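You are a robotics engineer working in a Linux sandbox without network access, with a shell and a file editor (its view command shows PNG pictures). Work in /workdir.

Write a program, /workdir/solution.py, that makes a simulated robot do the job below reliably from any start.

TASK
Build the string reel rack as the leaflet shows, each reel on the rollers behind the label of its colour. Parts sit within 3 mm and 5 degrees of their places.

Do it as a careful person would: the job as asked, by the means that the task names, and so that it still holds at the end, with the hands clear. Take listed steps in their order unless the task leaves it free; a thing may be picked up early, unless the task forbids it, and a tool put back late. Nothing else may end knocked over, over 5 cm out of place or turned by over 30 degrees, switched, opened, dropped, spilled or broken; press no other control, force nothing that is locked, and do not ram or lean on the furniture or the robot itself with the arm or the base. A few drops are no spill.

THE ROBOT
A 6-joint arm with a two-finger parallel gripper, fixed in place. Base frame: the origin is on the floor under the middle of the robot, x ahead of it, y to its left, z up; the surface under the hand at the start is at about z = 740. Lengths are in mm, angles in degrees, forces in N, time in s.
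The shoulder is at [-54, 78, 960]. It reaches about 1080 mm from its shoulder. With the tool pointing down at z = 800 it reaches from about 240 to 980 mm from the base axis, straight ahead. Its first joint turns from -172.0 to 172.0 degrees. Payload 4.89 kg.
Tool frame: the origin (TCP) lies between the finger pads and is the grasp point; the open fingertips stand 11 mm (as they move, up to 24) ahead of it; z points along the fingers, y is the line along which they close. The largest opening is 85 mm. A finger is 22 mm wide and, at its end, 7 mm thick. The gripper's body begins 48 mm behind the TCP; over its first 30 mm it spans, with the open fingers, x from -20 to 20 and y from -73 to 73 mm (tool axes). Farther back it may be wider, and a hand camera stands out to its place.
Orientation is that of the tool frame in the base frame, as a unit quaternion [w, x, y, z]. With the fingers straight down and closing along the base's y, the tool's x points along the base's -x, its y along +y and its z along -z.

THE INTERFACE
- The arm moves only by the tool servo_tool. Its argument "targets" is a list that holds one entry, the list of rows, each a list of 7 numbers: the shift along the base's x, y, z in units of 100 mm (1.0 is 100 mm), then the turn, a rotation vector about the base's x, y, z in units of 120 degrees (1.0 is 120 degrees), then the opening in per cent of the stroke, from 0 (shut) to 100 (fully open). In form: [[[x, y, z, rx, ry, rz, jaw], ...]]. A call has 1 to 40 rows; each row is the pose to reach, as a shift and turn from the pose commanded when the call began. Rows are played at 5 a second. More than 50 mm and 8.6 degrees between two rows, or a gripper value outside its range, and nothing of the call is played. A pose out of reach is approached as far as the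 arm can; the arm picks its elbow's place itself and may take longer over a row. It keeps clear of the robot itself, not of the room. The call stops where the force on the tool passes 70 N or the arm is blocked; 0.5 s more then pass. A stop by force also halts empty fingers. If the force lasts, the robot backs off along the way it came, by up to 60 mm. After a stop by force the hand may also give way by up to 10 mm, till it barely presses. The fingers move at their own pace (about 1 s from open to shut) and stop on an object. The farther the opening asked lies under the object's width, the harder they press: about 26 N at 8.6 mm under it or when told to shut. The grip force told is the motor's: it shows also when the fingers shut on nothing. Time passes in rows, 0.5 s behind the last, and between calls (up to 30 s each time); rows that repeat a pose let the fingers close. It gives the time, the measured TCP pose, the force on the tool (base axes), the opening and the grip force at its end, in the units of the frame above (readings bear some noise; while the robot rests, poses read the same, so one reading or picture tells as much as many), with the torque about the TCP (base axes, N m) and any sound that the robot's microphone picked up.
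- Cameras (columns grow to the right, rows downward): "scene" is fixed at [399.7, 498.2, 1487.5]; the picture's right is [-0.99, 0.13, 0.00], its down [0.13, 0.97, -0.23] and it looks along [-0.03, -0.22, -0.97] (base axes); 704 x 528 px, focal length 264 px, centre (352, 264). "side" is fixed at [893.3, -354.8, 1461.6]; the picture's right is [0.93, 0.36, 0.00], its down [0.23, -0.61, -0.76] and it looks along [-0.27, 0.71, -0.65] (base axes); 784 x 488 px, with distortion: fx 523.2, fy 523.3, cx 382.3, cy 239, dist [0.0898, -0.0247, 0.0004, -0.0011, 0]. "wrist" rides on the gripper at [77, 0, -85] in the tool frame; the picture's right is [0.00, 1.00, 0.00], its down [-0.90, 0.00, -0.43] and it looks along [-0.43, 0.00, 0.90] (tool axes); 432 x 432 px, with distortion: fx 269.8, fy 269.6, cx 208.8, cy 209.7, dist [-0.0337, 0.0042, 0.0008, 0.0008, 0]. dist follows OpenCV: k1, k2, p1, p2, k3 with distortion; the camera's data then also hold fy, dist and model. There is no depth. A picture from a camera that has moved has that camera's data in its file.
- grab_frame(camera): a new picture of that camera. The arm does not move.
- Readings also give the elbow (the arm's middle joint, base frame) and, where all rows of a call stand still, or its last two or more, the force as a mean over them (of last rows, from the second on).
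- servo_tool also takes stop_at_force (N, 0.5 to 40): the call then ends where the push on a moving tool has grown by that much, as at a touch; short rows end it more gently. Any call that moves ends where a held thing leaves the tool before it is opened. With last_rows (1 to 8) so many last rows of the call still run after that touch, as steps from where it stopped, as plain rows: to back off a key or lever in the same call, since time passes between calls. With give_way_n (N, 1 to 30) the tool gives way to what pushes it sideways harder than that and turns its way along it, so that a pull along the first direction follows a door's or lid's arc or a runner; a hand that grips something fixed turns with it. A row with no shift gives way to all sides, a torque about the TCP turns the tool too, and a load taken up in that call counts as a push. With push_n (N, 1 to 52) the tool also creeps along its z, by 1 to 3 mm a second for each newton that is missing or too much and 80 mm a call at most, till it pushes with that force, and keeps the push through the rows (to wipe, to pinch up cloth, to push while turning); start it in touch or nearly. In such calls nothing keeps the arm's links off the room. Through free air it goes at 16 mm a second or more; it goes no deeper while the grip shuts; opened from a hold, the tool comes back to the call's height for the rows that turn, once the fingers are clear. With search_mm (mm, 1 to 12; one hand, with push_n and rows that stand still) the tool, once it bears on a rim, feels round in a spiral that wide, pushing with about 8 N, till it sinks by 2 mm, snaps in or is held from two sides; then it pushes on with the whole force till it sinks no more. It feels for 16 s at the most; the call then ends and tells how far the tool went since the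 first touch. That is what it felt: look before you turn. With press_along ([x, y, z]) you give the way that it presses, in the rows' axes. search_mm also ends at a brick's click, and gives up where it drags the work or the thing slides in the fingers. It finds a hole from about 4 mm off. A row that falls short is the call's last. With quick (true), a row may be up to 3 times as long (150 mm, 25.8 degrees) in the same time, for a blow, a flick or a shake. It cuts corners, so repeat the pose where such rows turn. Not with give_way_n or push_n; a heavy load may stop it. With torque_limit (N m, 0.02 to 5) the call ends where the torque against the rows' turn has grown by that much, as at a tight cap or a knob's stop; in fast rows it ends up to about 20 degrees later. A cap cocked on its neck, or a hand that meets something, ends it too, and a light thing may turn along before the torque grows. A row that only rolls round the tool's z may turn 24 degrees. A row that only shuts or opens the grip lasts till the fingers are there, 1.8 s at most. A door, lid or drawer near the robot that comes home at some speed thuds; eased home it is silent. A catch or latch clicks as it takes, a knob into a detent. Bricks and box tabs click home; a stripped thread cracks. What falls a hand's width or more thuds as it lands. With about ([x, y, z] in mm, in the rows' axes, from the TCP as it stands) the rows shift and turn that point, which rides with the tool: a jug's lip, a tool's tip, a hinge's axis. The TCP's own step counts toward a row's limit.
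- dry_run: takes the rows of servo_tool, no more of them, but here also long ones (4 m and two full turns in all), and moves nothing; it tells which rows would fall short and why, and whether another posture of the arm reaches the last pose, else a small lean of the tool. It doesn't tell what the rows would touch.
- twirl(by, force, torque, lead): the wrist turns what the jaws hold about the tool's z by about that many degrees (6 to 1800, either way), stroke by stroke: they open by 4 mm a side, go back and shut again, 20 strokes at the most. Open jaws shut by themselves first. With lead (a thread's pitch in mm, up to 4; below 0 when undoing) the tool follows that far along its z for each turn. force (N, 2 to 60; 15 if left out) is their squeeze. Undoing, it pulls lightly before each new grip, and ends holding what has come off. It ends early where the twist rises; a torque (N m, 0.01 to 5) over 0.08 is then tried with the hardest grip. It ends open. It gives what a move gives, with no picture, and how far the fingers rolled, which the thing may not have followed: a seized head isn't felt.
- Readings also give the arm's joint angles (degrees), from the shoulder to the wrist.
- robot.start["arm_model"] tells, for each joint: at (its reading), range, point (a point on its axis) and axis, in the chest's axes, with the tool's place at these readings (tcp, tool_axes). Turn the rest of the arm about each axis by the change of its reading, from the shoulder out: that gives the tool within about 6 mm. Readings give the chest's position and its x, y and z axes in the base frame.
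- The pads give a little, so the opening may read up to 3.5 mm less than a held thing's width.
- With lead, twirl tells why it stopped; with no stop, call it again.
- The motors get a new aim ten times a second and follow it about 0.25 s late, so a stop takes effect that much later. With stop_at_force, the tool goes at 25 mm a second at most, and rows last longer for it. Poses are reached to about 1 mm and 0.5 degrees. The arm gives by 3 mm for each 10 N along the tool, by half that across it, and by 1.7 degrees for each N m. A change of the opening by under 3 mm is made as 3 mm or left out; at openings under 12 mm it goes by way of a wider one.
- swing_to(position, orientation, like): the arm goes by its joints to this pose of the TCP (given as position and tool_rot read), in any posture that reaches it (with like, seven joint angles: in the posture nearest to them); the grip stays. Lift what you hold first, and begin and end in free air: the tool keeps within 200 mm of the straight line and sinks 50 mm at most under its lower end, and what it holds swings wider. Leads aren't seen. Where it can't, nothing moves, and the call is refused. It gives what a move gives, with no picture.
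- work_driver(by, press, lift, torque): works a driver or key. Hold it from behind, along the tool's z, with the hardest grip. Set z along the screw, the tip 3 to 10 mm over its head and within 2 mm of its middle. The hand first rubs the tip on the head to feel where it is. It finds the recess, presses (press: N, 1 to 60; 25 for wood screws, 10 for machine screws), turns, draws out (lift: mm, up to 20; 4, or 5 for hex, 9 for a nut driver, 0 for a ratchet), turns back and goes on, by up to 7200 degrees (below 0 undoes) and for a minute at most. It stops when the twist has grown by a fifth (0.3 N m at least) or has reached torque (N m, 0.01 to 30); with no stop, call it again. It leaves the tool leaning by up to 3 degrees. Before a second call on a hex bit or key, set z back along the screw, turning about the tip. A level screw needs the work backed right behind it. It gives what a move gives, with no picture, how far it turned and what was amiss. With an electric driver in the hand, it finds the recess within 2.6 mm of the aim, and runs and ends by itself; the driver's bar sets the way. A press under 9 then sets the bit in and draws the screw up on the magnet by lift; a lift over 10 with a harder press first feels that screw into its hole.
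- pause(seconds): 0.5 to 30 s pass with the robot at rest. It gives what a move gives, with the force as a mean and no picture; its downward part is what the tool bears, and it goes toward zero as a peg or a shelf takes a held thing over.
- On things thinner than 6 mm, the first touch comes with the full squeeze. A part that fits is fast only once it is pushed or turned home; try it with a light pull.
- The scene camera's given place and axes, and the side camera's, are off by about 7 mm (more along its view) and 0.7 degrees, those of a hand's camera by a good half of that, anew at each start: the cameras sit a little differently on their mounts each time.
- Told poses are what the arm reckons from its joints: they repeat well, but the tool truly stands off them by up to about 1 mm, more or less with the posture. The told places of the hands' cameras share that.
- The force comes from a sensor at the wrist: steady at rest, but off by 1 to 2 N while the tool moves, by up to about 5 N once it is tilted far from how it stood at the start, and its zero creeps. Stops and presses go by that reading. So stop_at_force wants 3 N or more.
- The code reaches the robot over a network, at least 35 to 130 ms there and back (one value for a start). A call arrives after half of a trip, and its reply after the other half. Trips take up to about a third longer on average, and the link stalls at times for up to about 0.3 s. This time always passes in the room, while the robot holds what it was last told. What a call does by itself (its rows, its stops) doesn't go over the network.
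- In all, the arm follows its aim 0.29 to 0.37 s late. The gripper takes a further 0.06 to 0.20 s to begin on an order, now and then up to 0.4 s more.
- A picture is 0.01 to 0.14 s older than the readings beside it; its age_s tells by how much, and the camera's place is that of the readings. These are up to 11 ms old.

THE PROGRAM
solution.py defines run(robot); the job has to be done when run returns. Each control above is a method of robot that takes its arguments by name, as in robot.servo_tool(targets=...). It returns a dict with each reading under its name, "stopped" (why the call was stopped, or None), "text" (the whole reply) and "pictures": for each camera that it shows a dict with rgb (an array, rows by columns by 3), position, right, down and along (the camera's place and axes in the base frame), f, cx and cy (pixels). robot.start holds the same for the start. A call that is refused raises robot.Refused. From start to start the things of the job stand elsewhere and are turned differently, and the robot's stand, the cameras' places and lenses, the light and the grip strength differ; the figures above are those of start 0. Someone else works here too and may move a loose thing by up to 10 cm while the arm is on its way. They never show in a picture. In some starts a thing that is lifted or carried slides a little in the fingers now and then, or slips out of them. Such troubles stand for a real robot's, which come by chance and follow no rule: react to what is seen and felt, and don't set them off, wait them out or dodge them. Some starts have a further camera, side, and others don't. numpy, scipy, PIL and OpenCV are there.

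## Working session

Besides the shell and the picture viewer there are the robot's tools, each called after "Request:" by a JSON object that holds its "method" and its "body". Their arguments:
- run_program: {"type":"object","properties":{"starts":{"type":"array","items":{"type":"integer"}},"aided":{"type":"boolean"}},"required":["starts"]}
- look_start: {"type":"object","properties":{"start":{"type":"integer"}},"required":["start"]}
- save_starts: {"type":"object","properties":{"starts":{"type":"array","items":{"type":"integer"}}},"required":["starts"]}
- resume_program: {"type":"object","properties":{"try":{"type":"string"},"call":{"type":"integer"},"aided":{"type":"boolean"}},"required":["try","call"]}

Start 0 reads:
time_s: 0.0
position: [224.9, 474.3, 1014.3]
tool_rot: [0.001, 0.0, 1.0, 0.001]
wrist_force: [0.0, 0.0, 0.0]
ft_torque: [0.0, 0.0, 0.0]
grip_width: 85.0
grasp_force: 0.1
joint angles: [55.4, 1.8, 0.0, 107.4, 109.3, 90.0, 55.4]
elbow: [62.0, 15.0, 1385.0]
chest position: [0.2, -0.1, 959.8]
chest axes: [[1.0, 0.0, 0.0], [0.0, 1.0, 0.0], [0.0, 0.0, 1.0]]
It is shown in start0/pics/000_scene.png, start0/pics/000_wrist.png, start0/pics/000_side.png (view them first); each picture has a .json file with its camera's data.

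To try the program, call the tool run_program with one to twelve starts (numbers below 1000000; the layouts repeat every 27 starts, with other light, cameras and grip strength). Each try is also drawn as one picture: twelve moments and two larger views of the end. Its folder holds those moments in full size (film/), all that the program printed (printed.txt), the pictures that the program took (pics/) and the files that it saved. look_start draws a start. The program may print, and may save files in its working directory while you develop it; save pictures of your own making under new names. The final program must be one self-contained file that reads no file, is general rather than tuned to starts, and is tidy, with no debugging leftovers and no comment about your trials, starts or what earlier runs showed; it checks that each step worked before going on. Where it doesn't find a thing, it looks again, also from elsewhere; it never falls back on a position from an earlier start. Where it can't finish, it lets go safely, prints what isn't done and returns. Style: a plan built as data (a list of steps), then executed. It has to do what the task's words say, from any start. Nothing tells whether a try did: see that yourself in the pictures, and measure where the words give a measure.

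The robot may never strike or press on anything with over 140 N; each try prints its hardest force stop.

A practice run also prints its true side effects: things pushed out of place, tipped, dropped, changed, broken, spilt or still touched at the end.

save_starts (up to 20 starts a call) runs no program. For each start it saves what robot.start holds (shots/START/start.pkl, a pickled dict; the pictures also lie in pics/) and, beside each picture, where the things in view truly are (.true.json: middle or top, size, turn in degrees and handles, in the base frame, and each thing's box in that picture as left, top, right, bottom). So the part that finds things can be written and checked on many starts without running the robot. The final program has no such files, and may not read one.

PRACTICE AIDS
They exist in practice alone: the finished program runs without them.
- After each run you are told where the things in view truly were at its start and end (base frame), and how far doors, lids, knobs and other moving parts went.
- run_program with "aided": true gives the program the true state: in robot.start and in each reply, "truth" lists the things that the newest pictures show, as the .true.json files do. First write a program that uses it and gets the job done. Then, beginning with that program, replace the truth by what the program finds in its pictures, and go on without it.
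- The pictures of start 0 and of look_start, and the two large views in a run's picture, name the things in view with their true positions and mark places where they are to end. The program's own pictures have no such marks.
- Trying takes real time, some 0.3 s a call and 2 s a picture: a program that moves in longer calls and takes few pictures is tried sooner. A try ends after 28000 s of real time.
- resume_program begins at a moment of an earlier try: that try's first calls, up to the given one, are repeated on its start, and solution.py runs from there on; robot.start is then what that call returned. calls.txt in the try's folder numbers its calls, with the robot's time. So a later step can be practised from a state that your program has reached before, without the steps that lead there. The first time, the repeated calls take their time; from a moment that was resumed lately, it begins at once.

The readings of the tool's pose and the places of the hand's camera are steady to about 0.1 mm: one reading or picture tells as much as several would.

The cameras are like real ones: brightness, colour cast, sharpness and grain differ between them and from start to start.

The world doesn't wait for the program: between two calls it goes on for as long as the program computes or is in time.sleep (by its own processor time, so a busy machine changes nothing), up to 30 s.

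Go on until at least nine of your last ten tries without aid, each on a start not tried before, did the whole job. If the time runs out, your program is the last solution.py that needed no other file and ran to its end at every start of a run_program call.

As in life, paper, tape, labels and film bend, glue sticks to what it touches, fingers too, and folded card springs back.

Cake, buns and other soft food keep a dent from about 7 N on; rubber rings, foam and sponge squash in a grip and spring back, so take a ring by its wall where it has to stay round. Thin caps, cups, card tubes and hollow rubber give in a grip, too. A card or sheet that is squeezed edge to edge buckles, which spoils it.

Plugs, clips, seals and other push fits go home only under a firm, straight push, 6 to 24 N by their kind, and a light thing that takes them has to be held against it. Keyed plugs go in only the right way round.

```bash
cd /workdir && ls -laR . | head -50 && cat start0/pics/*.json
```

```text
.:
total 16
drwxr-xr-x  4 agent agent 4096 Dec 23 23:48 .
drwxr-xr-x 22 root  root  4096 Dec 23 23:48 ..
drwxr-xr-x  2 agent agent 4096 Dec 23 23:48 pics
drwxr-xr-x  3 agent agent 4096 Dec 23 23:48 start0

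./pics:
total 8
drwxr-xr-x 2 agent agent 4096 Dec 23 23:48 .
drwxr-xr-x 4 agent agent 4096 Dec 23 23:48 ..

./start0:
total 12
drwxr-xr-x 3 agent agent 4096 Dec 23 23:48 .
drwxr-xr-x 4 agent agent 4096 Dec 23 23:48 ..
drwxr-xr-x 2 agent agent 4096 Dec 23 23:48 pics

./start0/pics:
total 1220
drwxr-xr-x 2 agent agent   4096 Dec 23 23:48 .
drwxr-xr-x 3 agent agent   4096 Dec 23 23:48 ..
-rw-r--r-- 1 agent agent    196 Jan  1  1970 000_scene.json
-rw-r--r-- 1 agent agent 513236 Jan  1  1970 000_scene.png
-rw-r--r-- 1 agent agent    274 Jan  1  1970 000_side.json
-rw-r--r-- 1 agent agent 459183 Jan  1  1970 000_side.png
-rw-r--r-- 1 agent agent    268 Jan  1  1970 000_wrist.json
-rw-r--r-- 1 agent agent 249520 Jan  1  1970 000_wrist.png
{"position": [399.7, 498.2, 1487.5], "right": [-0.9913, 0.1319, 0.0], "down": [0.1285, 0.9657, -0.2258], "along": [-0.0298, -0.2238, -0.9742], "f": 263.6, "cx": 352.0, "cy": 264.0, "age_s": 0.047}{"position": [893.3, -354.8, 1461.6], "right": [0.9336, 0.3584, 0.0], "down": [0.2329, -0.6065, -0.7602], "along": [-0.2725, 0.7097, -0.6497], "f": 523.2, "cx": 382.3, "cy": 239.0, "fy": 523.3, "dist": [0.0898, -0.0247, 0.0004, -0.0011, 0], "model": "radial", "age_s": 0.08}{"position": [148.2, 474.4, 1098.2], "right": [0.0, 1.0, 0.0004], "down": [0.9024, -0.0001, 0.4308], "along": [0.4308, 0.0003, -0.9024], "f": 269.8, "cx": 208.8, "cy": 209.7, "fy": 269.6, "dist": [-0.0337, 0.0042, 0.0008, 0.0008, 0], "model": "radial", "age_s": 0.038}
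```

View /workdir/start0/pics/000_scene.png

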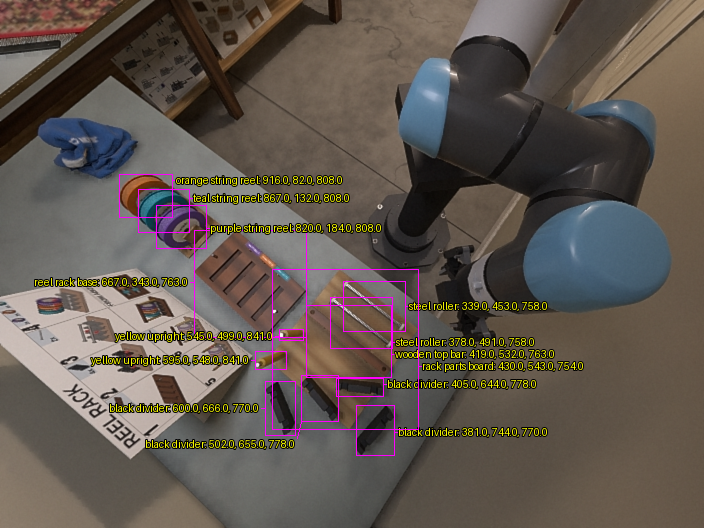

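View /workdir/start0/pics/000_wrist.png

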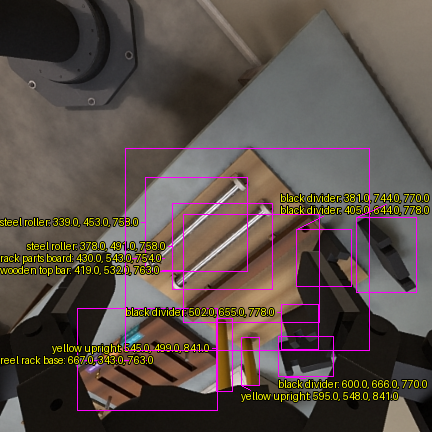

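View /workdir/start0/pics/000_side.png

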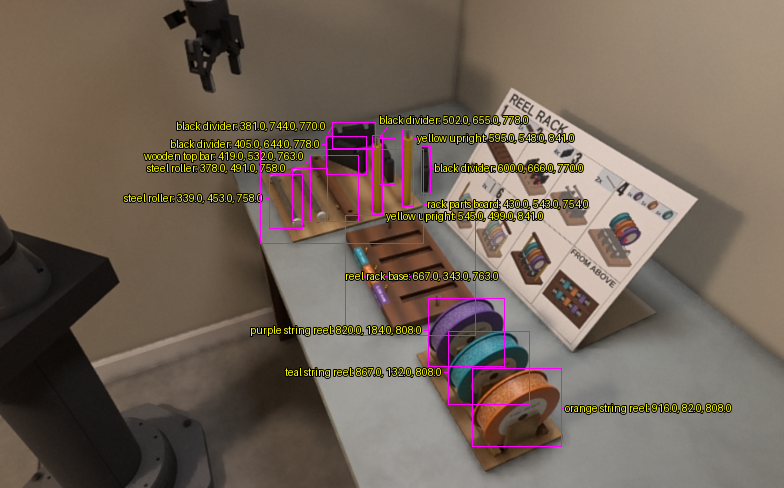

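Request:
{"method": "save_starts", "body": {"starts": [0,1,2,3,4,5,6,7,8,9,10,11,12,13]}}

```text
shots/0: start.pkl, pics/000_scene.true.json, pics/000_wrist.true.json, pics/000_side.true.json
shots/1: start.pkl, pics/000_scene.true.json, pics/000_wrist.true.json, pics/000_side.true.json
shots/2: start.pkl, pics/000_scene.true.json, pics/000_wrist.true.json, pics/000_side.true.json
shots/3: start.pkl, pics/000_scene.true.json, pics/000_wrist.true.json, pics/000_side.true.json
shots/4: start.pkl, pics/000_scene.true.json, pics/000_wrist.true.json, pics/000_side.true.json
shots/5: start.pkl, pics/000_scene.true.json, pics/000_wrist.true.json, pics/000_side.true.json
shots/6: start.pkl, pics/000_scene.true.json, pics/000_wrist.true.json, pics/000_side.true.json
shots/7: start.pkl, pics/000_scene.true.json, pics/000_wrist.true.json, pics/000_side.true.json
shots/8: start.pkl, pics/000_scene.true.json, pics/000_wrist.true.json, pics/000_side.true.json
shots/9: start.pkl, pics/000_scene.true.json, pics/000_wrist.true.json, pics/000_side.true.json
shots/10: start.pkl, pics/000_scene.true.json, pics/000_wrist.true.json, pics/000_side.true.json
shots/11: start.pkl, pics/000_scene.true.json, pics/000_wrist.true.json, pics/000_side.true.json
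shots/12: start.pkl, pics/000_scene.true.json, pics/000_wrist.true.json, pics/000_side.true.json
shots/13: start.pkl, pics/000_scene.true.json, pics/000_wrist.true.json, pics/000_side.true.json
```

Request:
{"method": "look_start", "body": {"start": 1}}

```text
time_s: 0.0
position: [106.4, 463.9, 1060.2]
tool_rot: [0.0, 0.0, 1.0, 0.0]
wrist_force: [0.0, 0.0, 0.0]
ft_torque: [0.0, 0.0, 0.0]
grip_width: 85.1
grasp_force: 0.0
joint angles: [67.6, -5.0, 0.0, 107.0, 102.0, 90.0, 67.6]
elbow: [39.0, -31.0, 1383.1]
chest position: [-0.1, 0.1, 960.1]
chest axes: [[1.0, 0.0, 0.0], [0.0, 1.0, 0.0], [0.0, 0.0, 1.0]]
pictures: runs/002_start1/pics/000_scene.png, runs/002_start1/pics/000_wrist.png, runs/002_start1/pics/000_side.png
```

Request:
{"method": "save_starts", "body": {"starts": [14,15,16,17,18,19,20,21,22,23,24,25,26]}}

```text
shots/14: start.pkl, pics/000_scene.true.json, pics/000_wrist.true.json, pics/000_side.true.json
shots/15: start.pkl, pics/000_scene.true.json, pics/000_wrist.true.json, pics/000_side.true.json
shots/16: start.pkl, pics/000_scene.true.json, pics/000_wrist.true.json, pics/000_side.true.json
shots/17: start.pkl, pics/000_scene.true.json, pics/000_wrist.true.json, pics/000_side.true.json
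shots/18: start.pkl, pics/000_scene.true.json, pics/000_wrist.true.json, pics/000_side.true.json
shots/19: start.pkl, pics/000_scene.true.json, pics/000_wrist.true.json, pics/000_side.true.json
shots/20: start.pkl, pics/000_scene.true.json, pics/000_wrist.true.json, pics/000_side.true.json
shots/21: start.pkl, pics/000_scene.true.json, pics/000_wrist.true.json, pics/000_side.true.json
shots/22: start.pkl, pics/000_scene.true.json, pics/000_wrist.true.json, pics/000_side.true.json
shots/23: start.pkl, pics/000_scene.true.json, pics/000_wrist.true.json, pics/000_side.true.json
shots/24: start.pkl, pics/000_scene.true.json, pics/000_wrist.true.json, pics/000_side.true.json
shots/25: start.pkl, pics/000_scene.true.json, pics/000_wrist.true.json, pics/000_side.true.json
shots/26: start.pkl, pics/000_scene.true.json, pics/000_wrist.true.json, pics/000_side.true.json
```

```bash
cd /workdir && ls shots/0 shots/0/pics; cat shots/0/pics/000_scene.true.json; echo; python3 -c "
import pickle
d=pickle.load(open('shots/0/start.pkl','rb'))
for k,v in d.items():
    if k=='pictures':
        for c,p in v.items(): print(c,{a:(b if a!='rgb' else b.shape) for a,b in p.items()})
    else: print(k,v)
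"; nproc; free -g; python3 -V; pip list 2>/dev/null
```

```text
shots/0:
pics
start.pkl

shots/0/pics:
000_scene.json
000_scene.png
000_scene.true.json
000_side.json
000_side.png
000_side.true.json
000_wrist.json
000_wrist.png
000_wrist.true.json
{"time_s": 0.0, "things": [{"name": "reel rack base", "centre": [667.0, 343.0, 763.0], "size": [270.0, 162.0, 46.0], "yaw": -48.0, "tilt": 0, "foot_top_z": [740.0, 786.0], "box": [194, 230, 306, 337]}, {"name": "black divider", "centre": [405.0, 644.0, 778.0], "size": [16.0, 110.0, 60.0], "yaw": 76.0, "tilt": 0, "foot_top_z": [748.0, 808.0], "box": [336, 378, 383, 396]}, {"name": "black divider", "centre": [381.0, 744.0, 770.0], "size": [16.0, 110.0, 60.0], "yaw": 128.0, "tilt": 0, "foot_top_z": [740.0, 800.0], "box": [356, 405, 394, 455]}, {"name": "black divider", "centre": [502.0, 655.0, 778.0], "size": [16.0, 110.0, 60.0], "yaw": 36.0, "tilt": 0, "foot_top_z": [748.0, 808.0], "box": [301, 375, 338, 421]}, {"name": "black divider", "centre": [600.0, 666.0, 770.0], "size": [16.0, 110.0, 60.0], "yaw": 20.0, "tilt": 0, "foot_top_z": [740.0, 800.0], "box": [265, 381, 295, 435]}, {"name": "steel roller", "centre": [339.0, 453.0, 758.0], "size": [20.0, 20.0, 193.0], "yaw": -135.0, "tilt": 90, "foot_top_z": [747.0, 768.0], "box": [343, 281, 405, 331]}, {"name": "yellow upright", "centre": [545.0, 499.0, 841.0], "size": [20.0, 20.0, 186.0], "yaw": -45.0, "tilt": 0, "foot_top_z": [748.0, 934.0], "box": [279, 329, 303, 340]}, {"name": "steel roller", "centre": [378.0, 491.0, 758.0], "size": [20.0, 20.0, 193.0], "yaw": -135.0, "tilt": 90, "foot_top_z": [747.0, 768.0], "box": [330, 297, 392, 348]}, {"name": "yellow upright", "centre": [595.0, 548.0, 841.0], "size": [20.0, 20.0, 186.0], "yaw": -45.0, "tilt": 0, "foot_top_z": [748.0, 934.0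], "box": [255, 351, 286, 369]}, {"name": "wooden top bar", "centre": [419.0, 532.0, 763.0], "size": [260.0, 24.0, 14.0], "yaw": -45.0, "tilt": 0, "foot_top_z": [756.0, 770.0], "box": [306, 305, 391, 377]}, {"name": "teal string reel", "centre": [867.0, 132.0, 808.0], "size": [120.0, 120.0, 30.0], "yaw": -135.0, "tilt": 90, "foot_top_z": [746.0, 870.0], "box": [138, 189, 189, 232]}, {"name": "orange string reel", "centre": [916.0, 82.0, 808.0], "size": [120.0, 120.0, 30.0], "yaw": -135.0, "tilt": 90, "foot_top_z": [746.0, 870.0], "box": [119, 174, 172, 217]}, {"name": "purple string reel", "centre": [820.0, 184.0, 808.0], "size": [120.0, 120.0, 30.0], "yaw": -135.0, "tilt": 90, "foot_top_z": [746.0, 870.0], "box": [156, 205, 206, 248]}, {"name": "rack parts board", "centre": [430.0, 543.0, 754.0], "size": [270.0, 305.0, 28.0], "yaw": -45.0, "tilt": 0, "foot_top_z": [740.0, 768.0], "box": [272, 269, 418, 429]}]}
stopped None
text time_s: 0.0
position: [224.9, 474.3, 1014.3]
tool_rot: [0.001, 0.0, 1.0, 0.001]
wrist_force: [0.0, 0.0, 0.0]
ft_torque: [0.0, 0.0, 0.0]
grip_width: 85.0
grasp_force: 0.1
joint angles: [55.4, 1.8, 0.0, 107.4, 109.3, 90.0, 55.4]
elbow: [62.0, 15.0, 1385.0]
chest position: [0.2, -0.1, 959.8]
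chest axes: [[1.0, 0.0, 0.0], [0.0, 1.0, 0.0], [0.0, 0.0, 1.0]]
time_s 0.0
position [224.9, 474.3, 1014.3]
tool_rot [0.001, 0.0, 1.0, 0.001]
wrist_force [0.0, 0.0, 0.0]
ft_torque [0.0, 0.0, 0.0]
grip_width 85.0
grasp_force 0.1
joint angles [55.4, 1.8, 0.0, 107.4, 109.3, 90.0, 55.4]
elbow [62.0, 15.0, 1385.0]
chest position [0.2, -0.1, 959.8]
chest axes [[1.0, 0.0, 0.0], [0.0, 1.0, 0.0], [0.0, 0.0, 1.0]]
scene {'position': array([ 399.7,  498.2, 1487.5]), 'right': array([-0.9913,  0.1319,  0.    ]), 'down': array([ 0.1285,  0.9657, -0.2258]), 'along': array([-0.0298, -0.2238, -0.9742]), 'f': 263.6, 'cx': 352.0, 'cy': 264.0, 'age_s': 0.047, 'rgb': (528, 704, 3)}
wrist {'position': array([ 148.2,  474.4, 1098.2]), 'right': array([0.e+00, 1.e+00, 4.e-04]), 'down': array([ 9.024e-01, -1.000e-04,  4.308e-01]), 'along': array([ 4.308e-01,  3.000e-04, -9.024e-01]), 'f': 269.8, 'cx': 208.8, 'cy': 209.7, 'fy': 269.6, 'dist': array([-0.0337,  0.0042,  0.0008,  0.0008,  0.    ]), 'model': 'radial', 'age_s': 0.038, 'rgb': (432, 432, 3)}
side {'position': array([ 893.3, -354.8, 1461.6]), 'right': array([0.9336, 0.3584, 0.    ]), 'down': array([ 0.2329, -0.6065, -0.7602]), 'along': array([-0.2725,  0.7097, -0.6497]), 'f': 523.2, 'cx': 382.3, 'cy': 239.0, 'fy': 523.3, 'dist': array([ 0.0898, -0.0247,  0.0004, -0.0011,  0.    ]), 'model': 'radial', 'age_s': 0.08, 'rgb': (488, 784, 3)}
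arm_model {'at': [55.37, 1.79, 0.0, 107.39, 109.25, 90.01, 55.41], 'range': [[-170.0, 170.0], [-95.0, 112.0], [0.0, 0.0], [2.0, 164.0], [-66.0, 273.0], [-170.0, 170.0], [-175.0, 175.0]], 'point': [[60.0, 0.0, 0.0], [-53.5, 78.4, 0.0], [-53.5, 78.4, 0.0], [61.8, 14.9, 424.8], [272.2, 319.5, 296.0], [167.7, 391.7, 296.0], [224.6, 474.1, 196.2]], 'axis': [[0.0, 0.0, 1.0], [-0.8228, 0.5683, 0.0], [0.0, 0.0, 0.0], [-0.8228, 0.5683, 0.0], [0.8228, -0.5683, 0.0], [-0.5683, -0.8228, -0.0013], [0.0009, 0.0009, -1.0]], 'slides': [False, False, False, False, False, False, False], 'tcp': [224.8, 474.2, 54.1], 'tool_axes': [[-1.0, 0.0008, -0.0009], [0.0008, 1.0, 0.0009], [0.0009, 0.0009, -1.0]]}
2
               total        used        free      shared  buff/cache   available
Mem:               3           0           3           0           0           3
Swap:              0           0           0
Python 3.13.15
```

View /workdir/runs/002_start1/pics/000_side.png

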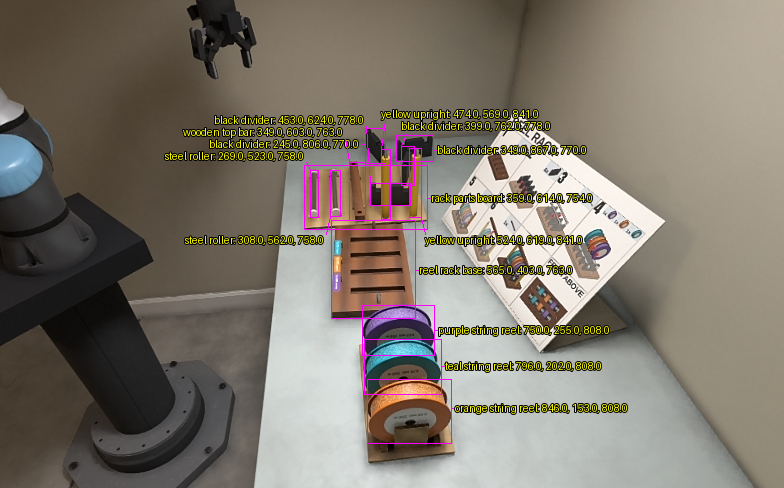

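View /workdir/runs/002_start1/pics/000_scene.png

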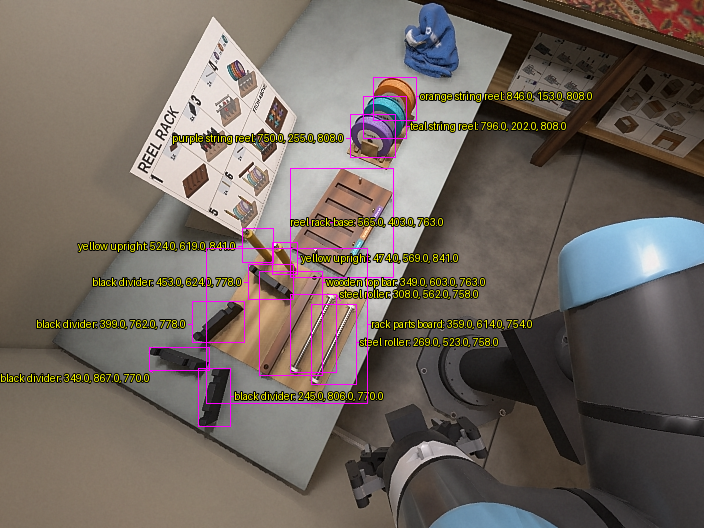

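```bash
cd /workdir && mkdir -p dev && cat > dev/tab.py <<'E'
import json,pickle,numpy as np
for s in range(27):
    d=pickle.load(open(f'shots/{s}/start.pkl','rb'))
    T={}
    for c in ['scene','side','wrist']:
        try: t=json.load(open(f'shots/{s}/pics/000_{c}.true.json'))['things']
        except: continue
        for x in t: T.setdefault((x['name'],tuple(x['centre'])),x).setdefault('cams',[]).append(c[:2])
    print('==',s,d['position'],d['joint angles'],list(d['pictures']),[ (c,p['position'].tolist(),p['f'],p['rgb'].shape) for c,p in d['pictures'].items()])
    for k in sorted(T):
        x=T[k];print('   ',x['name'],x['centre'],x['size'],x['yaw'],x['tilt'],x['foot_top_z'],x['cams'])
E
python3 dev/tab.py > dev/tab.txt; head -80 dev/tab.txt; grep == dev/tab.txt; python3 -c "import cv2,scipy,numpy;print(cv2.__version__,scipy.__version__,numpy.__version__)"; python3 -c "import matplotlib"; python3 -c "import torch"; python3 -c "import mujoco"; which gcc
```

```text
== 0 [224.9, 474.3, 1014.3] [55.4, 1.8, 0.0, 107.4, 109.3, 90.0, 55.4] ['scene', 'wrist', 'side'] [('scene', [399.7, 498.2, 1487.5], 263.6, (528, 704, 3)), ('wrist', [148.2, 474.4, 1098.2], 269.8, (432, 432, 3)), ('side', [893.3, -354.8, 1461.6], 523.2, (488, 784, 3))]
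    black divider [381.0, 744.0, 770.0] [16.0, 110.0, 60.0] 128.0 0 [740.0, 800.0] ['sc', 'si', 'wr']
    black divider [405.0, 644.0, 778.0] [16.0, 110.0, 60.0] 76.0 0 [748.0, 808.0] ['sc', 'si', 'wr']
    black divider [502.0, 655.0, 778.0] [16.0, 110.0, 60.0] 36.0 0 [748.0, 808.0] ['sc', 'si', 'wr']
    black divider [600.0, 666.0, 770.0] [16.0, 110.0, 60.0] 20.0 0 [740.0, 800.0] ['sc', 'si', 'wr']
    orange string reel [916.0, 82.0, 808.0] [120.0, 120.0, 30.0] -135.0 90 [746.0, 870.0] ['sc', 'si', 'wr']
    purple string reel [820.0, 184.0, 808.0] [120.0, 120.0, 30.0] -135.0 90 [746.0, 870.0] ['sc', 'si', 'wr']
    rack parts board [430.0, 543.0, 754.0] [270.0, 305.0, 28.0] -45.0 0 [740.0, 768.0] ['sc', 'si', 'wr']
    reel rack base [667.0, 343.0, 763.0] [270.0, 162.0, 46.0] -48.0 0 [740.0, 786.0] ['sc', 'si', 'wr']
    steel roller [339.0, 453.0, 758.0] [20.0, 20.0, 193.0] -135.0 90 [747.0, 768.0] ['sc', 'si', 'wr']
    steel roller [378.0, 491.0, 758.0] [20.0, 20.0, 193.0] -135.0 90 [747.0, 768.0] ['sc', 'si', 'wr']
    teal string reel [867.0, 132.0, 808.0] [120.0, 120.0, 30.0] -135.0 90 [746.0, 870.0] ['sc', 'si', 'wr']
    wooden top bar [419.0, 532.0, 763.0] [260.0, 24.0, 14.0] -45.0 0 [756.0, 770.0] ['sc', 'si', 'wr']
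    yellow upright [545.0, 499.0, 841.0] [20.0, 20.0, 186.0] -45.0 0 [748.0, 934.0] ['sc', 'si', 'wr']
    yellow upright [595.0, 548.0, 841.0] [20.0, 20.0, 186.0] -45.0 0 [748.0, 934.0] ['sc', 'si', 'wr']
== 1 [106.4, 463.9, 1060.2] [67.6, -5.0, 0.0, 107.0, 102.0, 90.0, 67.6] ['scene', 'wrist', 'side'] [('scene', [222.3, 499.2, 1487.7], 298.1, (528, 704, 3)), ('wrist', [29.8, 463.7, 1144.3], 269.8, (432, 432, 3)), ('side', [1037.2, -142.9, 1433.0], 453.2, (488, 784, 3))]
    black divider [245.0, 806.0, 770.0] [16.0, 110.0, 60.0] -117.0 0 [740.0, 800.0] ['sc', 'si', 'wr']
    black divider [349.0, 867.0, 770.0] [16.0, 110.0, 60.0] 143.0 0 [740.0, 800.0] ['sc', 'si', 'wr']
    black divider [399.0, 762.0, 778.0] [16.0, 110.0, 60.0] -154.0 0 [748.0, 808.0] ['sc', 'si', 'wr']
    black divider [453.0, 624.0, 778.0] [16.0, 110.0, 60.0] 128.0 0 [748.0, 808.0] ['sc', 'si', 'wr']
    orange string reel [846.0, 153.0, 808.0] [120.0, 120.0, 30.0] -135.0 90 [746.0, 870.0] ['sc', 'si', 'wr']
    purple string reel [750.0, 255.0, 808.0] [120.0, 120.0, 30.0] -135.0 90 [746.0, 870.0] ['sc', 'si', 'wr']
    rack parts board [359.0, 614.0, 754.0] [270.0, 305.0, 28.0] -45.0 0 [740.0, 768.0] ['sc', 'si', 'wr']
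    reel rack base [565.0, 403.0, 763.0] [270.0, 162.0, 46.0] -48.0 0 [740.0, 786.0] ['sc', 'si', 'wr']
    steel roller [269.0, 523.0, 758.0] [20.0, 20.0, 193.0] -135.0 90 [747.0, 768.0] ['sc', 'si', 'wr']
    steel roller [308.0, 562.0, 758.0] [20.0, 20.0, 193.0] -135.0 90 [747.0, 768.0] ['sc', 'si', 'wr']
    teal string reel [796.0, 202.0, 808.0] [120.0, 120.0, 30.0] -135.0 90 [746.0, 870.0] ['sc', 'si', 'wr']
    wooden top bar [349.0, 603.0, 763.0] [260.0, 24.0, 14.0] -45.0 0 [756.0, 770.0] ['sc', 'si', 'wr']
    yellow upright [474.0, 569.0, 841.0] [20.0, 20.0, 186.0] -45.0 0 [748.0, 934.0] ['sc', 'si', 'wr']
    yellow upright [524.0, 619.0, 841.0] [20.0, 20.0, 186.0] -45.0 0 [748.0, 934.0] ['sc', 'si', 'wr']
== 2 [605.6, 40.2, 1107.8] [-10.0, 5.4, 0.0, 89.5, 94.8, 90.0, -10.0] ['scene', 'wrist', 'side'] [('scene', [399.7, 644.9, 1317.3], 235.9, (528, 704, 3)), ('wrist', [528.5, 39.9, 1192.2], 269.8, (432, 432, 3)), ('side', [934.6, -766.1, 1637.7], 652.6, (488, 784, 3))]
    black divider [258.0, 592.0, 770.0] [16.0, 110.0, 60.0] -41.0 0 [740.0, 800.0] ['sc', 'si', 'wr']
    black divider [351.0, 517.0, 778.0] [16.0, 110.0, 60.0] 94.0 0 [748.0, 808.0] ['sc', 'si', 'wr']
    black divider [428.0, 469.0, 778.0] [16.0, 110.0, 60.0] -70.0 0 [748.0, 808.0] ['sc', 'si', 'wr']
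    black divider [474.0, 584.0, 770.0] [16.0, 110.0, 60.0] -118.0 0 [740.0, 800.0] ['sc', 'si', 'wr']
    orange string reel [846.0, -59.0, 808.0] [120.0, 120.0, 30.0] -135.0 90 [746.0, 870.0] ['sc', 'si', 'wr']
    purple string reel [750.0, 43.0, 808.0] [120.0, 120.0, 30.0] -135.0 90 [746.0, 870.0] ['sc', 'si', 'wr']
    reel board [798.0, -8.0, 771.0] [210.0, 130.0, 63.0] -45.0 0 [740.0, 803.0] ['sc', 'si', 'wr']
    reel rack base [579.0, 150.0, 763.0] [270.0, 162.0, 46.0] -154.0 0 [740.0, 786.0] ['sc', 'si', 'wr']
    steel roller [269.0, 311.0, 758.0] [20.0, 20.0, 193.0] -135.0 90 [747.0, 768.0] ['sc', 'si', 'wr']
    steel roller [308.0, 350.0, 758.0] [20.0, 20.0, 193.0] -135.0 90 [747.0, 768.0] ['sc', 'si', 'wr']
    teal string reel [796.0, -10.0, 808.0] [120.0, 120.0, 30.0] -135.0 90 [746.0, 870.0] ['sc', 'si', 'wr']
    wooden top bar [349.0, 391.0, 763.0] [260.0, 24.0, 14.0] -45.0 0 [756.0, 770.0] ['sc', 'si', 'wr']
    yellow upright [474.0, 357.0, 841.0] [20.0, 20.0, 186.0] -45.0 0 [748.0, 934.0] ['sc', 'si', 'wr']
    yellow upright [524.0, 407.0, 841.0] [20.0, 20.0, 186.0] -45.0 0 [748.0, 934.0] ['sc', 'si', 'wr']
== 3 [555.3, 73.9, 1029.9] [-7.0, 1.0, 0.0, 105.8, 106.7, 90.0, -7.0] ['scene', 'wrist', 'side'] [('scene', [221.1, -642.5, 1480.7], 316.9, (528, 704, 3)), ('wrist', [478.2, 73.9, 1114.2], 269.8, (432, 432, 3)), ('side', [896.1, -140.7, 1728.2], 474.3, (488, 784, 3))]
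    black divider [387.0, 644.0, 778.0] [16.0, 110.0, 60.0] -141.0 0 [748.0, 808.0] ['sc', 'si', 'wr']
    black divider [406.0, 775.0, 770.0] [16.0, 110.0, 60.0] 171.0 0 [740.0, 800.0] ['sc', 'si', 'wr']
    black divider [470.0, 510.0, 778.0] [16.0, 110.0, 60.0] -41.0 0 [748.0, 808.0] ['sc', 'si', 'wr']
    black divider [584.0, 613.0, 770.0] [16.0, 110.0, 60.0] -140.0 0 [740.0, 800.0] ['sc', 'si', 'wr']
    orange string reel [881.0, 47.0, 808.0] [120.0, 120.0, 30.0] -135.0 90 [746.0, 870.0] ['sc', 'si', 'wr']
    purple string reel [785.0, 149.0, 808.0] [120.0, 120.0, 30.0] -135.0 90 [746.0, 870.0] ['sc', 'si', 'wr']
    reel board [833.0, 98.0, 771.0] [210.0, 130.0, 63.0] -45.0 0 [740.0, 803.0] ['sc', 'si', 'wr']
    reel rack base [617.0, 281.0, 763.0] [270.0, 162.0, 46.0] -97.0 0 [740.0, 786.0] ['sc', 'si', 'wr']
    steel roller [281.0, 426.0, 758.0] [20.0, 20.0, 193.0] -140.0 90 [747.0, 768.0] ['sc', 'si', 'wr']
    steel roller [323.0, 462.0, 758.0] [20.0, 20.0, 193.0] -140.0 90 [747.0, 768.0] ['sc', 'si', 'wr']
    teal string reel [832.0, 96.0, 808.0] [120.0, 120.0, 30.0] -135.0 90 [746.0, 870.0] ['sc', 'si', 'wr']
    wooden top bar [317.0, 538.0, 763.0] [260.0, 24.0, 14.0] -54.0 0 [756.0, 770.0] ['sc', 'si', 'wr']
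    yellow upright [490.0, 453.0, 841.0] [20.0, 20.0, 186.0] -50.0 0 [748.0, 934.0] ['sc', 'si', 'wr']
    yellow upright [544.0, 498.0, 841.0] [20.0, 20.0, 186.0] -50.0 0 [748.0, 934.0] ['sc', 'si', 'wr']
== 4 [215.7, 540.9, 1041.1] [60.1, 9.1, 0.0, 95.2, 104.2, 90.0, 60.1] ['scene', 'wrist', 'side'] [('scene', [399.9, 646.0, 1476.6], 269.9, (528, 704, 3)), ('wrist', [139.2, 540.5, 1125.3], 269.8, (432, 432, 3)), ('side', [642.3, -348.9, 1629.4], 512.7, (488, 784, 3))]
    black divider [390.0, 511.0, 778.0] [16.0, 110.0, 60.0] 21.0 0 [748.0, 808.0] ['sc', 'si', 'wr']
    black divider [454.0, 654.0, 770.0] [16.0, 110.0, 60.0] 91.0 0 [740.0, 800.0] ['sc', 'si', 'wr']
    black divider [496.0, 463.0, 778.0] [16.0, 110.0, 60.0] -45.0 0 [748.0, 808.0] ['sc', 'si', 'wr']
    black divider [549.0, 574.0, 770.0] [16.0, 110.0, 60.0] 44.0 0 [740.0, 800.0] ['sc', 'si', 'wr']
    orange string reel [881.0, -24.0, 808.0] [120.0, 120.0, 30.0] -135.0 90 [746.0, 870.0] ['sc', 'si', 'wr']
    purple string reel [785.0, 78.0, 808.0] [120.0, 120.0, 30.0] -135.0 90 [746.0, 870.0] ['sc', 'si', 'wr']
    rack parts board [395.0, 437.0, 754.0] [270.0, 305.0, 28.0] -45.0 0 [740.0, 768.0] ['sc', 'si', 'wr']
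    reel rack base [629.0, 222.0, 763.0] [270.0, 162.0, 46.0] 123.0 0 [740.0, 786.0] ['sc', 'si', 'wr']
    steel roller [304.0, 347.0, 758.0] [20.0, 20.0, 193.0] -135.0 90 [747.0, 768.0] ['sc', 'si', 'wr']
    steel roller [343.0, 385.0, 758.0] [20.0, 20.0, 193.0] -135.0 90 [747.0, 768.0] ['sc', 'si', 'wr']
    teal string reel [832.0, 25.0, 808.0] [120.0, 120.0, 30.0] -135.0 90 [746.0, 870.0] ['sc', 'si', 'wr']
    wooden top bar [384.0, 426.0, 763.0] [260.0, 24.0, 14.0] -45.0 0 [756.0, 770.0] ['sc', 'si', 'wr']
    yellow upright [510.0, 392.0, 841.0] [20.0, 20.0, 186.0] -45.0 0 [748.0, 934.0] ['sc', 'si', 'wr']
    yellow upright [559.0, 442.0, 841.0] [20.0, 20.0, 186.0] -45.0 0 [748.0, 934.0] ['sc', 'si', 'wr']
== 5 [127.6, 552.7, 1031.3] [69.1, 8.6, 0.0, 97.2, 105.7, 89.9, 69.2] ['scene', 'wrist', 'side'] [('scene', [53.5, -492.7, 1322.2], 336.4, (528, 704, 3)), ('wrist', [51.0, 553.2, 1115.5], 269.8, (432, 432, 3)), ('side', [748.1, -293.5, 1555.7], 527.8, (488, 784, 3))]
    black divider [322.0, 801.0, 770.0] [16.0, 110.0, 60.0] 129.0 0 [740.0, 800.0] ['sc', 'si', 'wr']
    black divider [454.0, 643.0, 778.0] [16.0, 110.0, 60.0] -44.0 0 [748.0, 808.0] ['sc', 'si', 'wr']
    black divider [468.0, 754.0, 770.0] [16.0, 110.0, 60.0] -132.0 0 [740.0, 800.0] ['sc', 'si', 'wr']
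    black divider [529.0, 632.0, 778.0] [16.0, 110.0, 60.0] 145.0 0 [748.0, 808.0] ['sc', 'si', 'wr']
== 0 [224.9, 474.3, 1014.3] [55.4, 1.8, 0.0, 107.4, 109.3, 90.0, 55.4] ['scene', 'wrist', 'side'] [('scene', [399.7, 498.2, 1487.5], 263.6, (528, 704, 3)), ('wrist', [148.2, 474.4, 1098.2], 269.8, (432, 432, 3)), ('side', [893.3, -354.8, 1461.6], 523.2, (488, 784, 3))]
== 1 [106.4, 463.9, 1060.2] [67.6, -5.0, 0.0, 107.0, 102.0, 90.0, 67.6] ['scene', 'wrist', 'side'] [('scene', [222.3, 499.2, 1487.7], 298.1, (528, 704, 3)), ('wrist', [29.8, 463.7, 1144.3], 269.8, (432, 432, 3)), ('side', [1037.2, -142.9, 1433.0], 453.2, (488, 784, 3))]
== 2 [605.6, 40.2, 1107.8] [-10.0, 5.4, 0.0, 89.5, 94.8, 90.0, -10.0] ['scene', 'wrist', 'side'] [('scene', [399.7, 644.9, 1317.3], 235.9, (528, 704, 3)), ('wrist', [528.5, 39.9, 1192.2], 269.8, (432, 432, 3)), ('side', [934.6, -766.1, 1637.7], 652.6, (488, 784, 3))]
== 3 [555.3, 73.9, 1029.9] [-7.0, 1.0, 0.0, 105.8, 106.7, 90.0, -7.0] ['scene', 'wrist', 'side'] [('scene', [221.1, -642.5, 1480.7], 316.9, (528, 704, 3)), ('wrist', [478.2, 73.9, 1114.2], 269.8, (432, 432, 3)), ('side', [896.1, -140.7, 1728.2], 474.3, (488, 784, 3))]
== 4 [215.7, 540.9, 1041.1] [60.1, 9.1, 0.0, 95.2, 104.2, 90.0, 60.1] ['scene', 'wrist', 'side'] [('scene', [399.9, 646.0, 1476.6], 269.9, (528, 704, 3)), ('wrist', [139.2, 540.5, 1125.3], 269.8, (432, 432, 3)), ('side', [642.3, -348.9, 1629.4], 512.7, (488, 784, 3))]
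== 5 [127.6, 552.7, 1031.3] [69.1, 8.6, 0.0, 97.2, 105.7, 89.9, 69.2] ['scene', 'wrist', 'side'] [('scene', [53.5, -492.7, 1322.2], 336.4, (528, 704, 3)), ('wrist', [51.0, 553.2, 1115.5], 269.8, (432, 432, 3)), ('side', [748.1, -293.5, 1555.7], 527.8, (488, 784, 3))]
== 6 [247.0, 367.0, 1044.6] [44.0, -12.6, 0.0, 115.6, 103.0, 90.0, 43.9] ['scene', 'wrist', 'side'] [('scene', [402.2, -492.4, 1321.6], 307.8, (528, 704, 3)), ('wrist', [170.2, 366.5, 1128.8], 269.8, (432, 432, 3)), ('side', [946.2, -266.1, 1647.2], 487.0, (488, 784, 3))]
== 7 [523.5, 353.7, 1064.1] [24.0, 11.1, 0.0, 89.3, 100.4, 90.0, 24.0] ['scene', 'wrist', 'side'] [('scene', [223.7, 499.1, 1316.5], 239.5, (528, 704, 3)), ('wrist', [446.8, 353.9, 1148.3], 269.8, (432, 432, 3)), ('side', [431.0, -848.7, 1676.4], 652.6, (488, 784, 3))]
== 8 [269.5, 437.3, 1002.0] [48.4, 0.0, 0.0, 111.0, 111.1, 90.0, 48.3] ['scene', 'wrist', 'side'] [('scene', [220.6, -642.7, 1320.2], 332.1, (528, 704, 3)), ('wrist', [192.3, 437.1, 1086.5], 269.8, (432, 432, 3)), ('side', [821.4, -189.0, 1692.4], 502.1, (488, 784, 3))]
== 9 [331.0, 433.2, 1061.2] [42.8, 1.3, 0.0, 100.7, 102.1, 90.1, 42.7] ['scene', 'wrist', 'side'] [('scene', [223.8, 648.2, 1316.7], 313.6, (528, 704, 3)), ('wrist', [254.2, 432.8, 1145.4], 269.8, (432, 432, 3)), ('side', [740.0, -219.7, 1690.3], 485.0, (488, 784, 3))]
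== 10 [105.4, 421.9, 1097.8] [65.4, -11.9, 0.0, 107.2, 95.3, 90.0, 65.5] ['scene', 'wrist', 'side'] [('scene', [402.6, -493.4, 1479.8], 286.9, (528, 704, 3)), ('wrist', [28.5, 421.7, 1182.1], 269.8, (432, 432, 3)), ('side', [544.2, -230.2, 1716.6], 586.4, (488, 784, 3))]
== 11 [607.7, 81.8, 1000.8] [-5.5, 9.5, 0.0, 100.8, 110.3, 90.0, -5.6] ['scene', 'wrist', 'side'] [('scene', [223.3, 647.9, 1316.5], 235.9, (528, 704, 3)), ('wrist', [530.8, 82.2, 1085.3], 269.8, (432, 432, 3)), ('side', [587.2, -131.5, 1685.4], 481.9, (488, 784, 3))]
== 12 [439.7, 237.6, 1043.4] [14.6, -7.1, 0.0, 111.3, 104.2, 89.9, 14.4] ['scene', 'wrist', 'side'] [('scene', [221.1, 498.9, 1475.7], 235.9, (528, 704, 3)), ('wrist', [362.9, 237.5, 1127.9], 269.8, (432, 432, 3)), ('side', [808.3, -216.1, 1654.3], 472.9, (488, 784, 3))]
== 13 [97.2, 538.7, 1088.4] [71.7, 4.6, 0.0, 93.2, 97.8, 90.0, 71.7] ['scene', 'wrist', 'side'] [('scene', [221.9, 646.9, 1475.9], 356.1, (528, 704, 3)), ('wrist', [19.7, 538.4, 1172.9], 269.8, (432, 432, 3)), ('side', [653.9, -377.8, 1495.5], 590.2, (488, 784, 3))]
== 14 [455.4, 325.6, 1018.4] [24.2, 3.0, 0.0, 105.4, 108.4, 89.9, 24.2] ['scene', 'wrist', 'side'] [('scene', [402.5, 499.2, 1315.5], 283.7, (528, 704, 3)), ('wrist', [378.7, 325.0, 1102.6], 269.8, (432, 432, 3)), ('side', [670.5, -358.3, 1595.9], 585.3, (488, 784, 3))]
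== 15 [304.4, 487.8, 1099.9] [49.2, 5.3, 0.0, 90.8, 96.1, 90.0, 49.2] ['scene', 'wrist', 'side'] [('scene', [403.2, -493.4, 1480.2], 330.8, (528, 704, 3)), ('wrist', [227.0, 487.6, 1184.1], 269.8, (432, 432, 3)), ('side', [853.2, -273.3, 1616.9], 493.4, (488, 784, 3))]
== 16 [425.5, 380.0, 1101.0] [31.4, 2.7, 0.0, 93.4, 96.1, 90.0, 31.4] ['scene', 'wrist', 'side'] [('scene', [224.1, -494.5, 1479.4], 291.7, (528, 704, 3)), ('wrist', [348.8, 379.8, 1185.4], 269.8, (432, 432, 3)), ('side', [839.1, -374.8, 1881.9], 652.6, (488, 784, 3))]
== 17 [412.0, 381.2, 1027.6] [32.3, 3.6, 0.0, 103.4, 106.9, 89.9, 32.3] ['scene', 'wrist', 'side'] [('scene', [398.0, 645.9, 1316.9], 265.9, (528, 704, 3)), ('wrist', [335.5, 381.3, 1112.0], 269.8, (432, 432, 3)), ('side', [752.8, -280.7, 1720.8], 514.6, (488, 784, 3))]
== 18 [192.8, 501.6, 1102.5] [60.3, 1.5, 0.0, 94.4, 95.9, 90.1, 60.3] ['scene', 'wrist', 'side'] [('scene', [400.6, 497.2, 1316.0], 235.9, (528, 704, 3)), ('wrist', [115.6, 501.9, 1186.4], 269.8, (432, 432, 3)), ('side', [904.2, -812.8, 2252.9], 652.6, (488, 784, 3))]
== 19 [61.8, 556.8, 1050.1] [75.9, 8.0, 0.0, 95.1, 103.1, 90.1, 76.2] ['scene', 'wrist', 'side'] [('scene', [53.2, -493.8, 1318.8], 332.0, (528, 704, 3)), ('wrist', [-14.8, 557.0, 1134.1], 269.8, (432, 432, 3)), ('side', [693.4, -239.9, 1668.2], 506.0, (488, 784, 3))]
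== 20 [224.3, 443.1, 1045.8] [53.2, -3.6, 0.0, 107.8, 104.1, 90.0, 53.3] ['scene', 'wrist', 'side'] [('scene', [398.6, -642.9, 1320.0], 279.1, (528, 704, 3)), ('wrist', [147.4, 443.1, 1130.2], 269.8, (432, 432, 3)), ('side', [609.2, -378.5, 1565.0], 603.0, (488, 784, 3))]
== 21 [431.6, 404.8, 1014.3] [33.3, 8.3, 0.0, 100.2, 108.5, 90.0, 33.3] ['scene', 'wrist', 'side'] [('scene', [223.5, -645.2, 1478.1], 339.9, (528, 704, 3)), ('wrist', [355.0, 405.0, 1098.8], 269.8, (432, 432, 3)), ('side', [426.8, -617.7, 1734.5], 652.6, (488, 784, 3))]
== 22 [331.2, 485.6, 1098.5] [46.8, 6.7, 0.0, 89.4, 96.1, 90.0, 46.8] ['scene', 'wrist', 'side'] [('scene', [398.9, 646.7, 1316.3], 263.8, (528, 704, 3)), ('wrist', [254.6, 485.6, 1182.7], 269.8, (432, 432, 3)), ('side', [906.8, -529.8, 1942.3], 652.6, (488, 784, 3))]
== 23 [239.5, 586.6, 1079.2] [60.4, 15.0, 0.0, 82.3, 97.2, 90.0, 60.4] ['scene', 'wrist', 'side'] [('scene', [399.1, -494.3, 1489.7], 282.0, (528, 704, 3)), ('wrist', [162.9, 586.7, 1163.5], 269.8, (432, 432, 3)), ('side', [637.8, -262.3, 1608.7], 485.7, (488, 784, 3))]
== 24 [437.7, 237.9, 1055.2] [14.7, -7.7, 0.0, 110.1, 102.3, 90.0, 15.0] ['scene', 'wrist', 'side'] [('scene', [401.6, 648.0, 1316.0], 235.9, (528, 704, 3)), ('wrist', [360.6, 238.1, 1139.3], 269.8, (432, 432, 3)), ('side', [929.5, -784.0, 1632.9], 652.6, (488, 784, 3))]
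== 25 [485.2, -63.3, 1007.6] [-26.6, -8.2, 0.0, 117.8, 109.5, 90.0, -26.7] ['scene', 'wrist', 'side'] [('scene', [223.0, 498.3, 1476.3], 341.9, (528, 704, 3)), ('wrist', [408.3, -63.6, 1092.0], 269.8, (432, 432, 3)), ('side', [781.4, -236.9, 1708.1], 472.2, (488, 784, 3))]
== 26 [364.9, 298.9, 1095.2] [26.2, -11.5, 0.0, 107.3, 95.8, 90.0, 26.2] ['scene', 'wrist', 'side'] [('scene', [225.4, 499.8, 1315.1], 277.0, (528, 704, 3)), ('wrist', [288.4, 298.6, 1179.5], 269.8, (432, 432, 3)), ('side', [871.9, -90.3, 1688.9], 497.8, (488, 784, 3))]
4.12.0 1.16.1 2.3.5Traceback (most recent call last):
  File "<string>", line 1, in <module>
    import matplotlib
ModuleNotFoundError: No module named 'matplotlib'
Traceback (most recent call last):
  File "<string>", line 1, in <module>
    import torch
ModuleNotFoundError: No module named 'torch'
which: no gcc in (/usr/local/sbin:/usr/local/bin:/usr/sbin:/usr/bin:/sbin:/bin)
```

```bash
cd /workdir && python3 -c "
from PIL import Image
for k in range(3):
    W=Image.new('RGB',(704*3,528*3))
    for i in range(9):
        W.paste(Image.open(f'shots/{k*9+i}/pics/000_scene.png'),((i%3)*704,(i//3)*528))
    W.save(f'dev/m{k}.png')
"
```

```text
(no output)
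```

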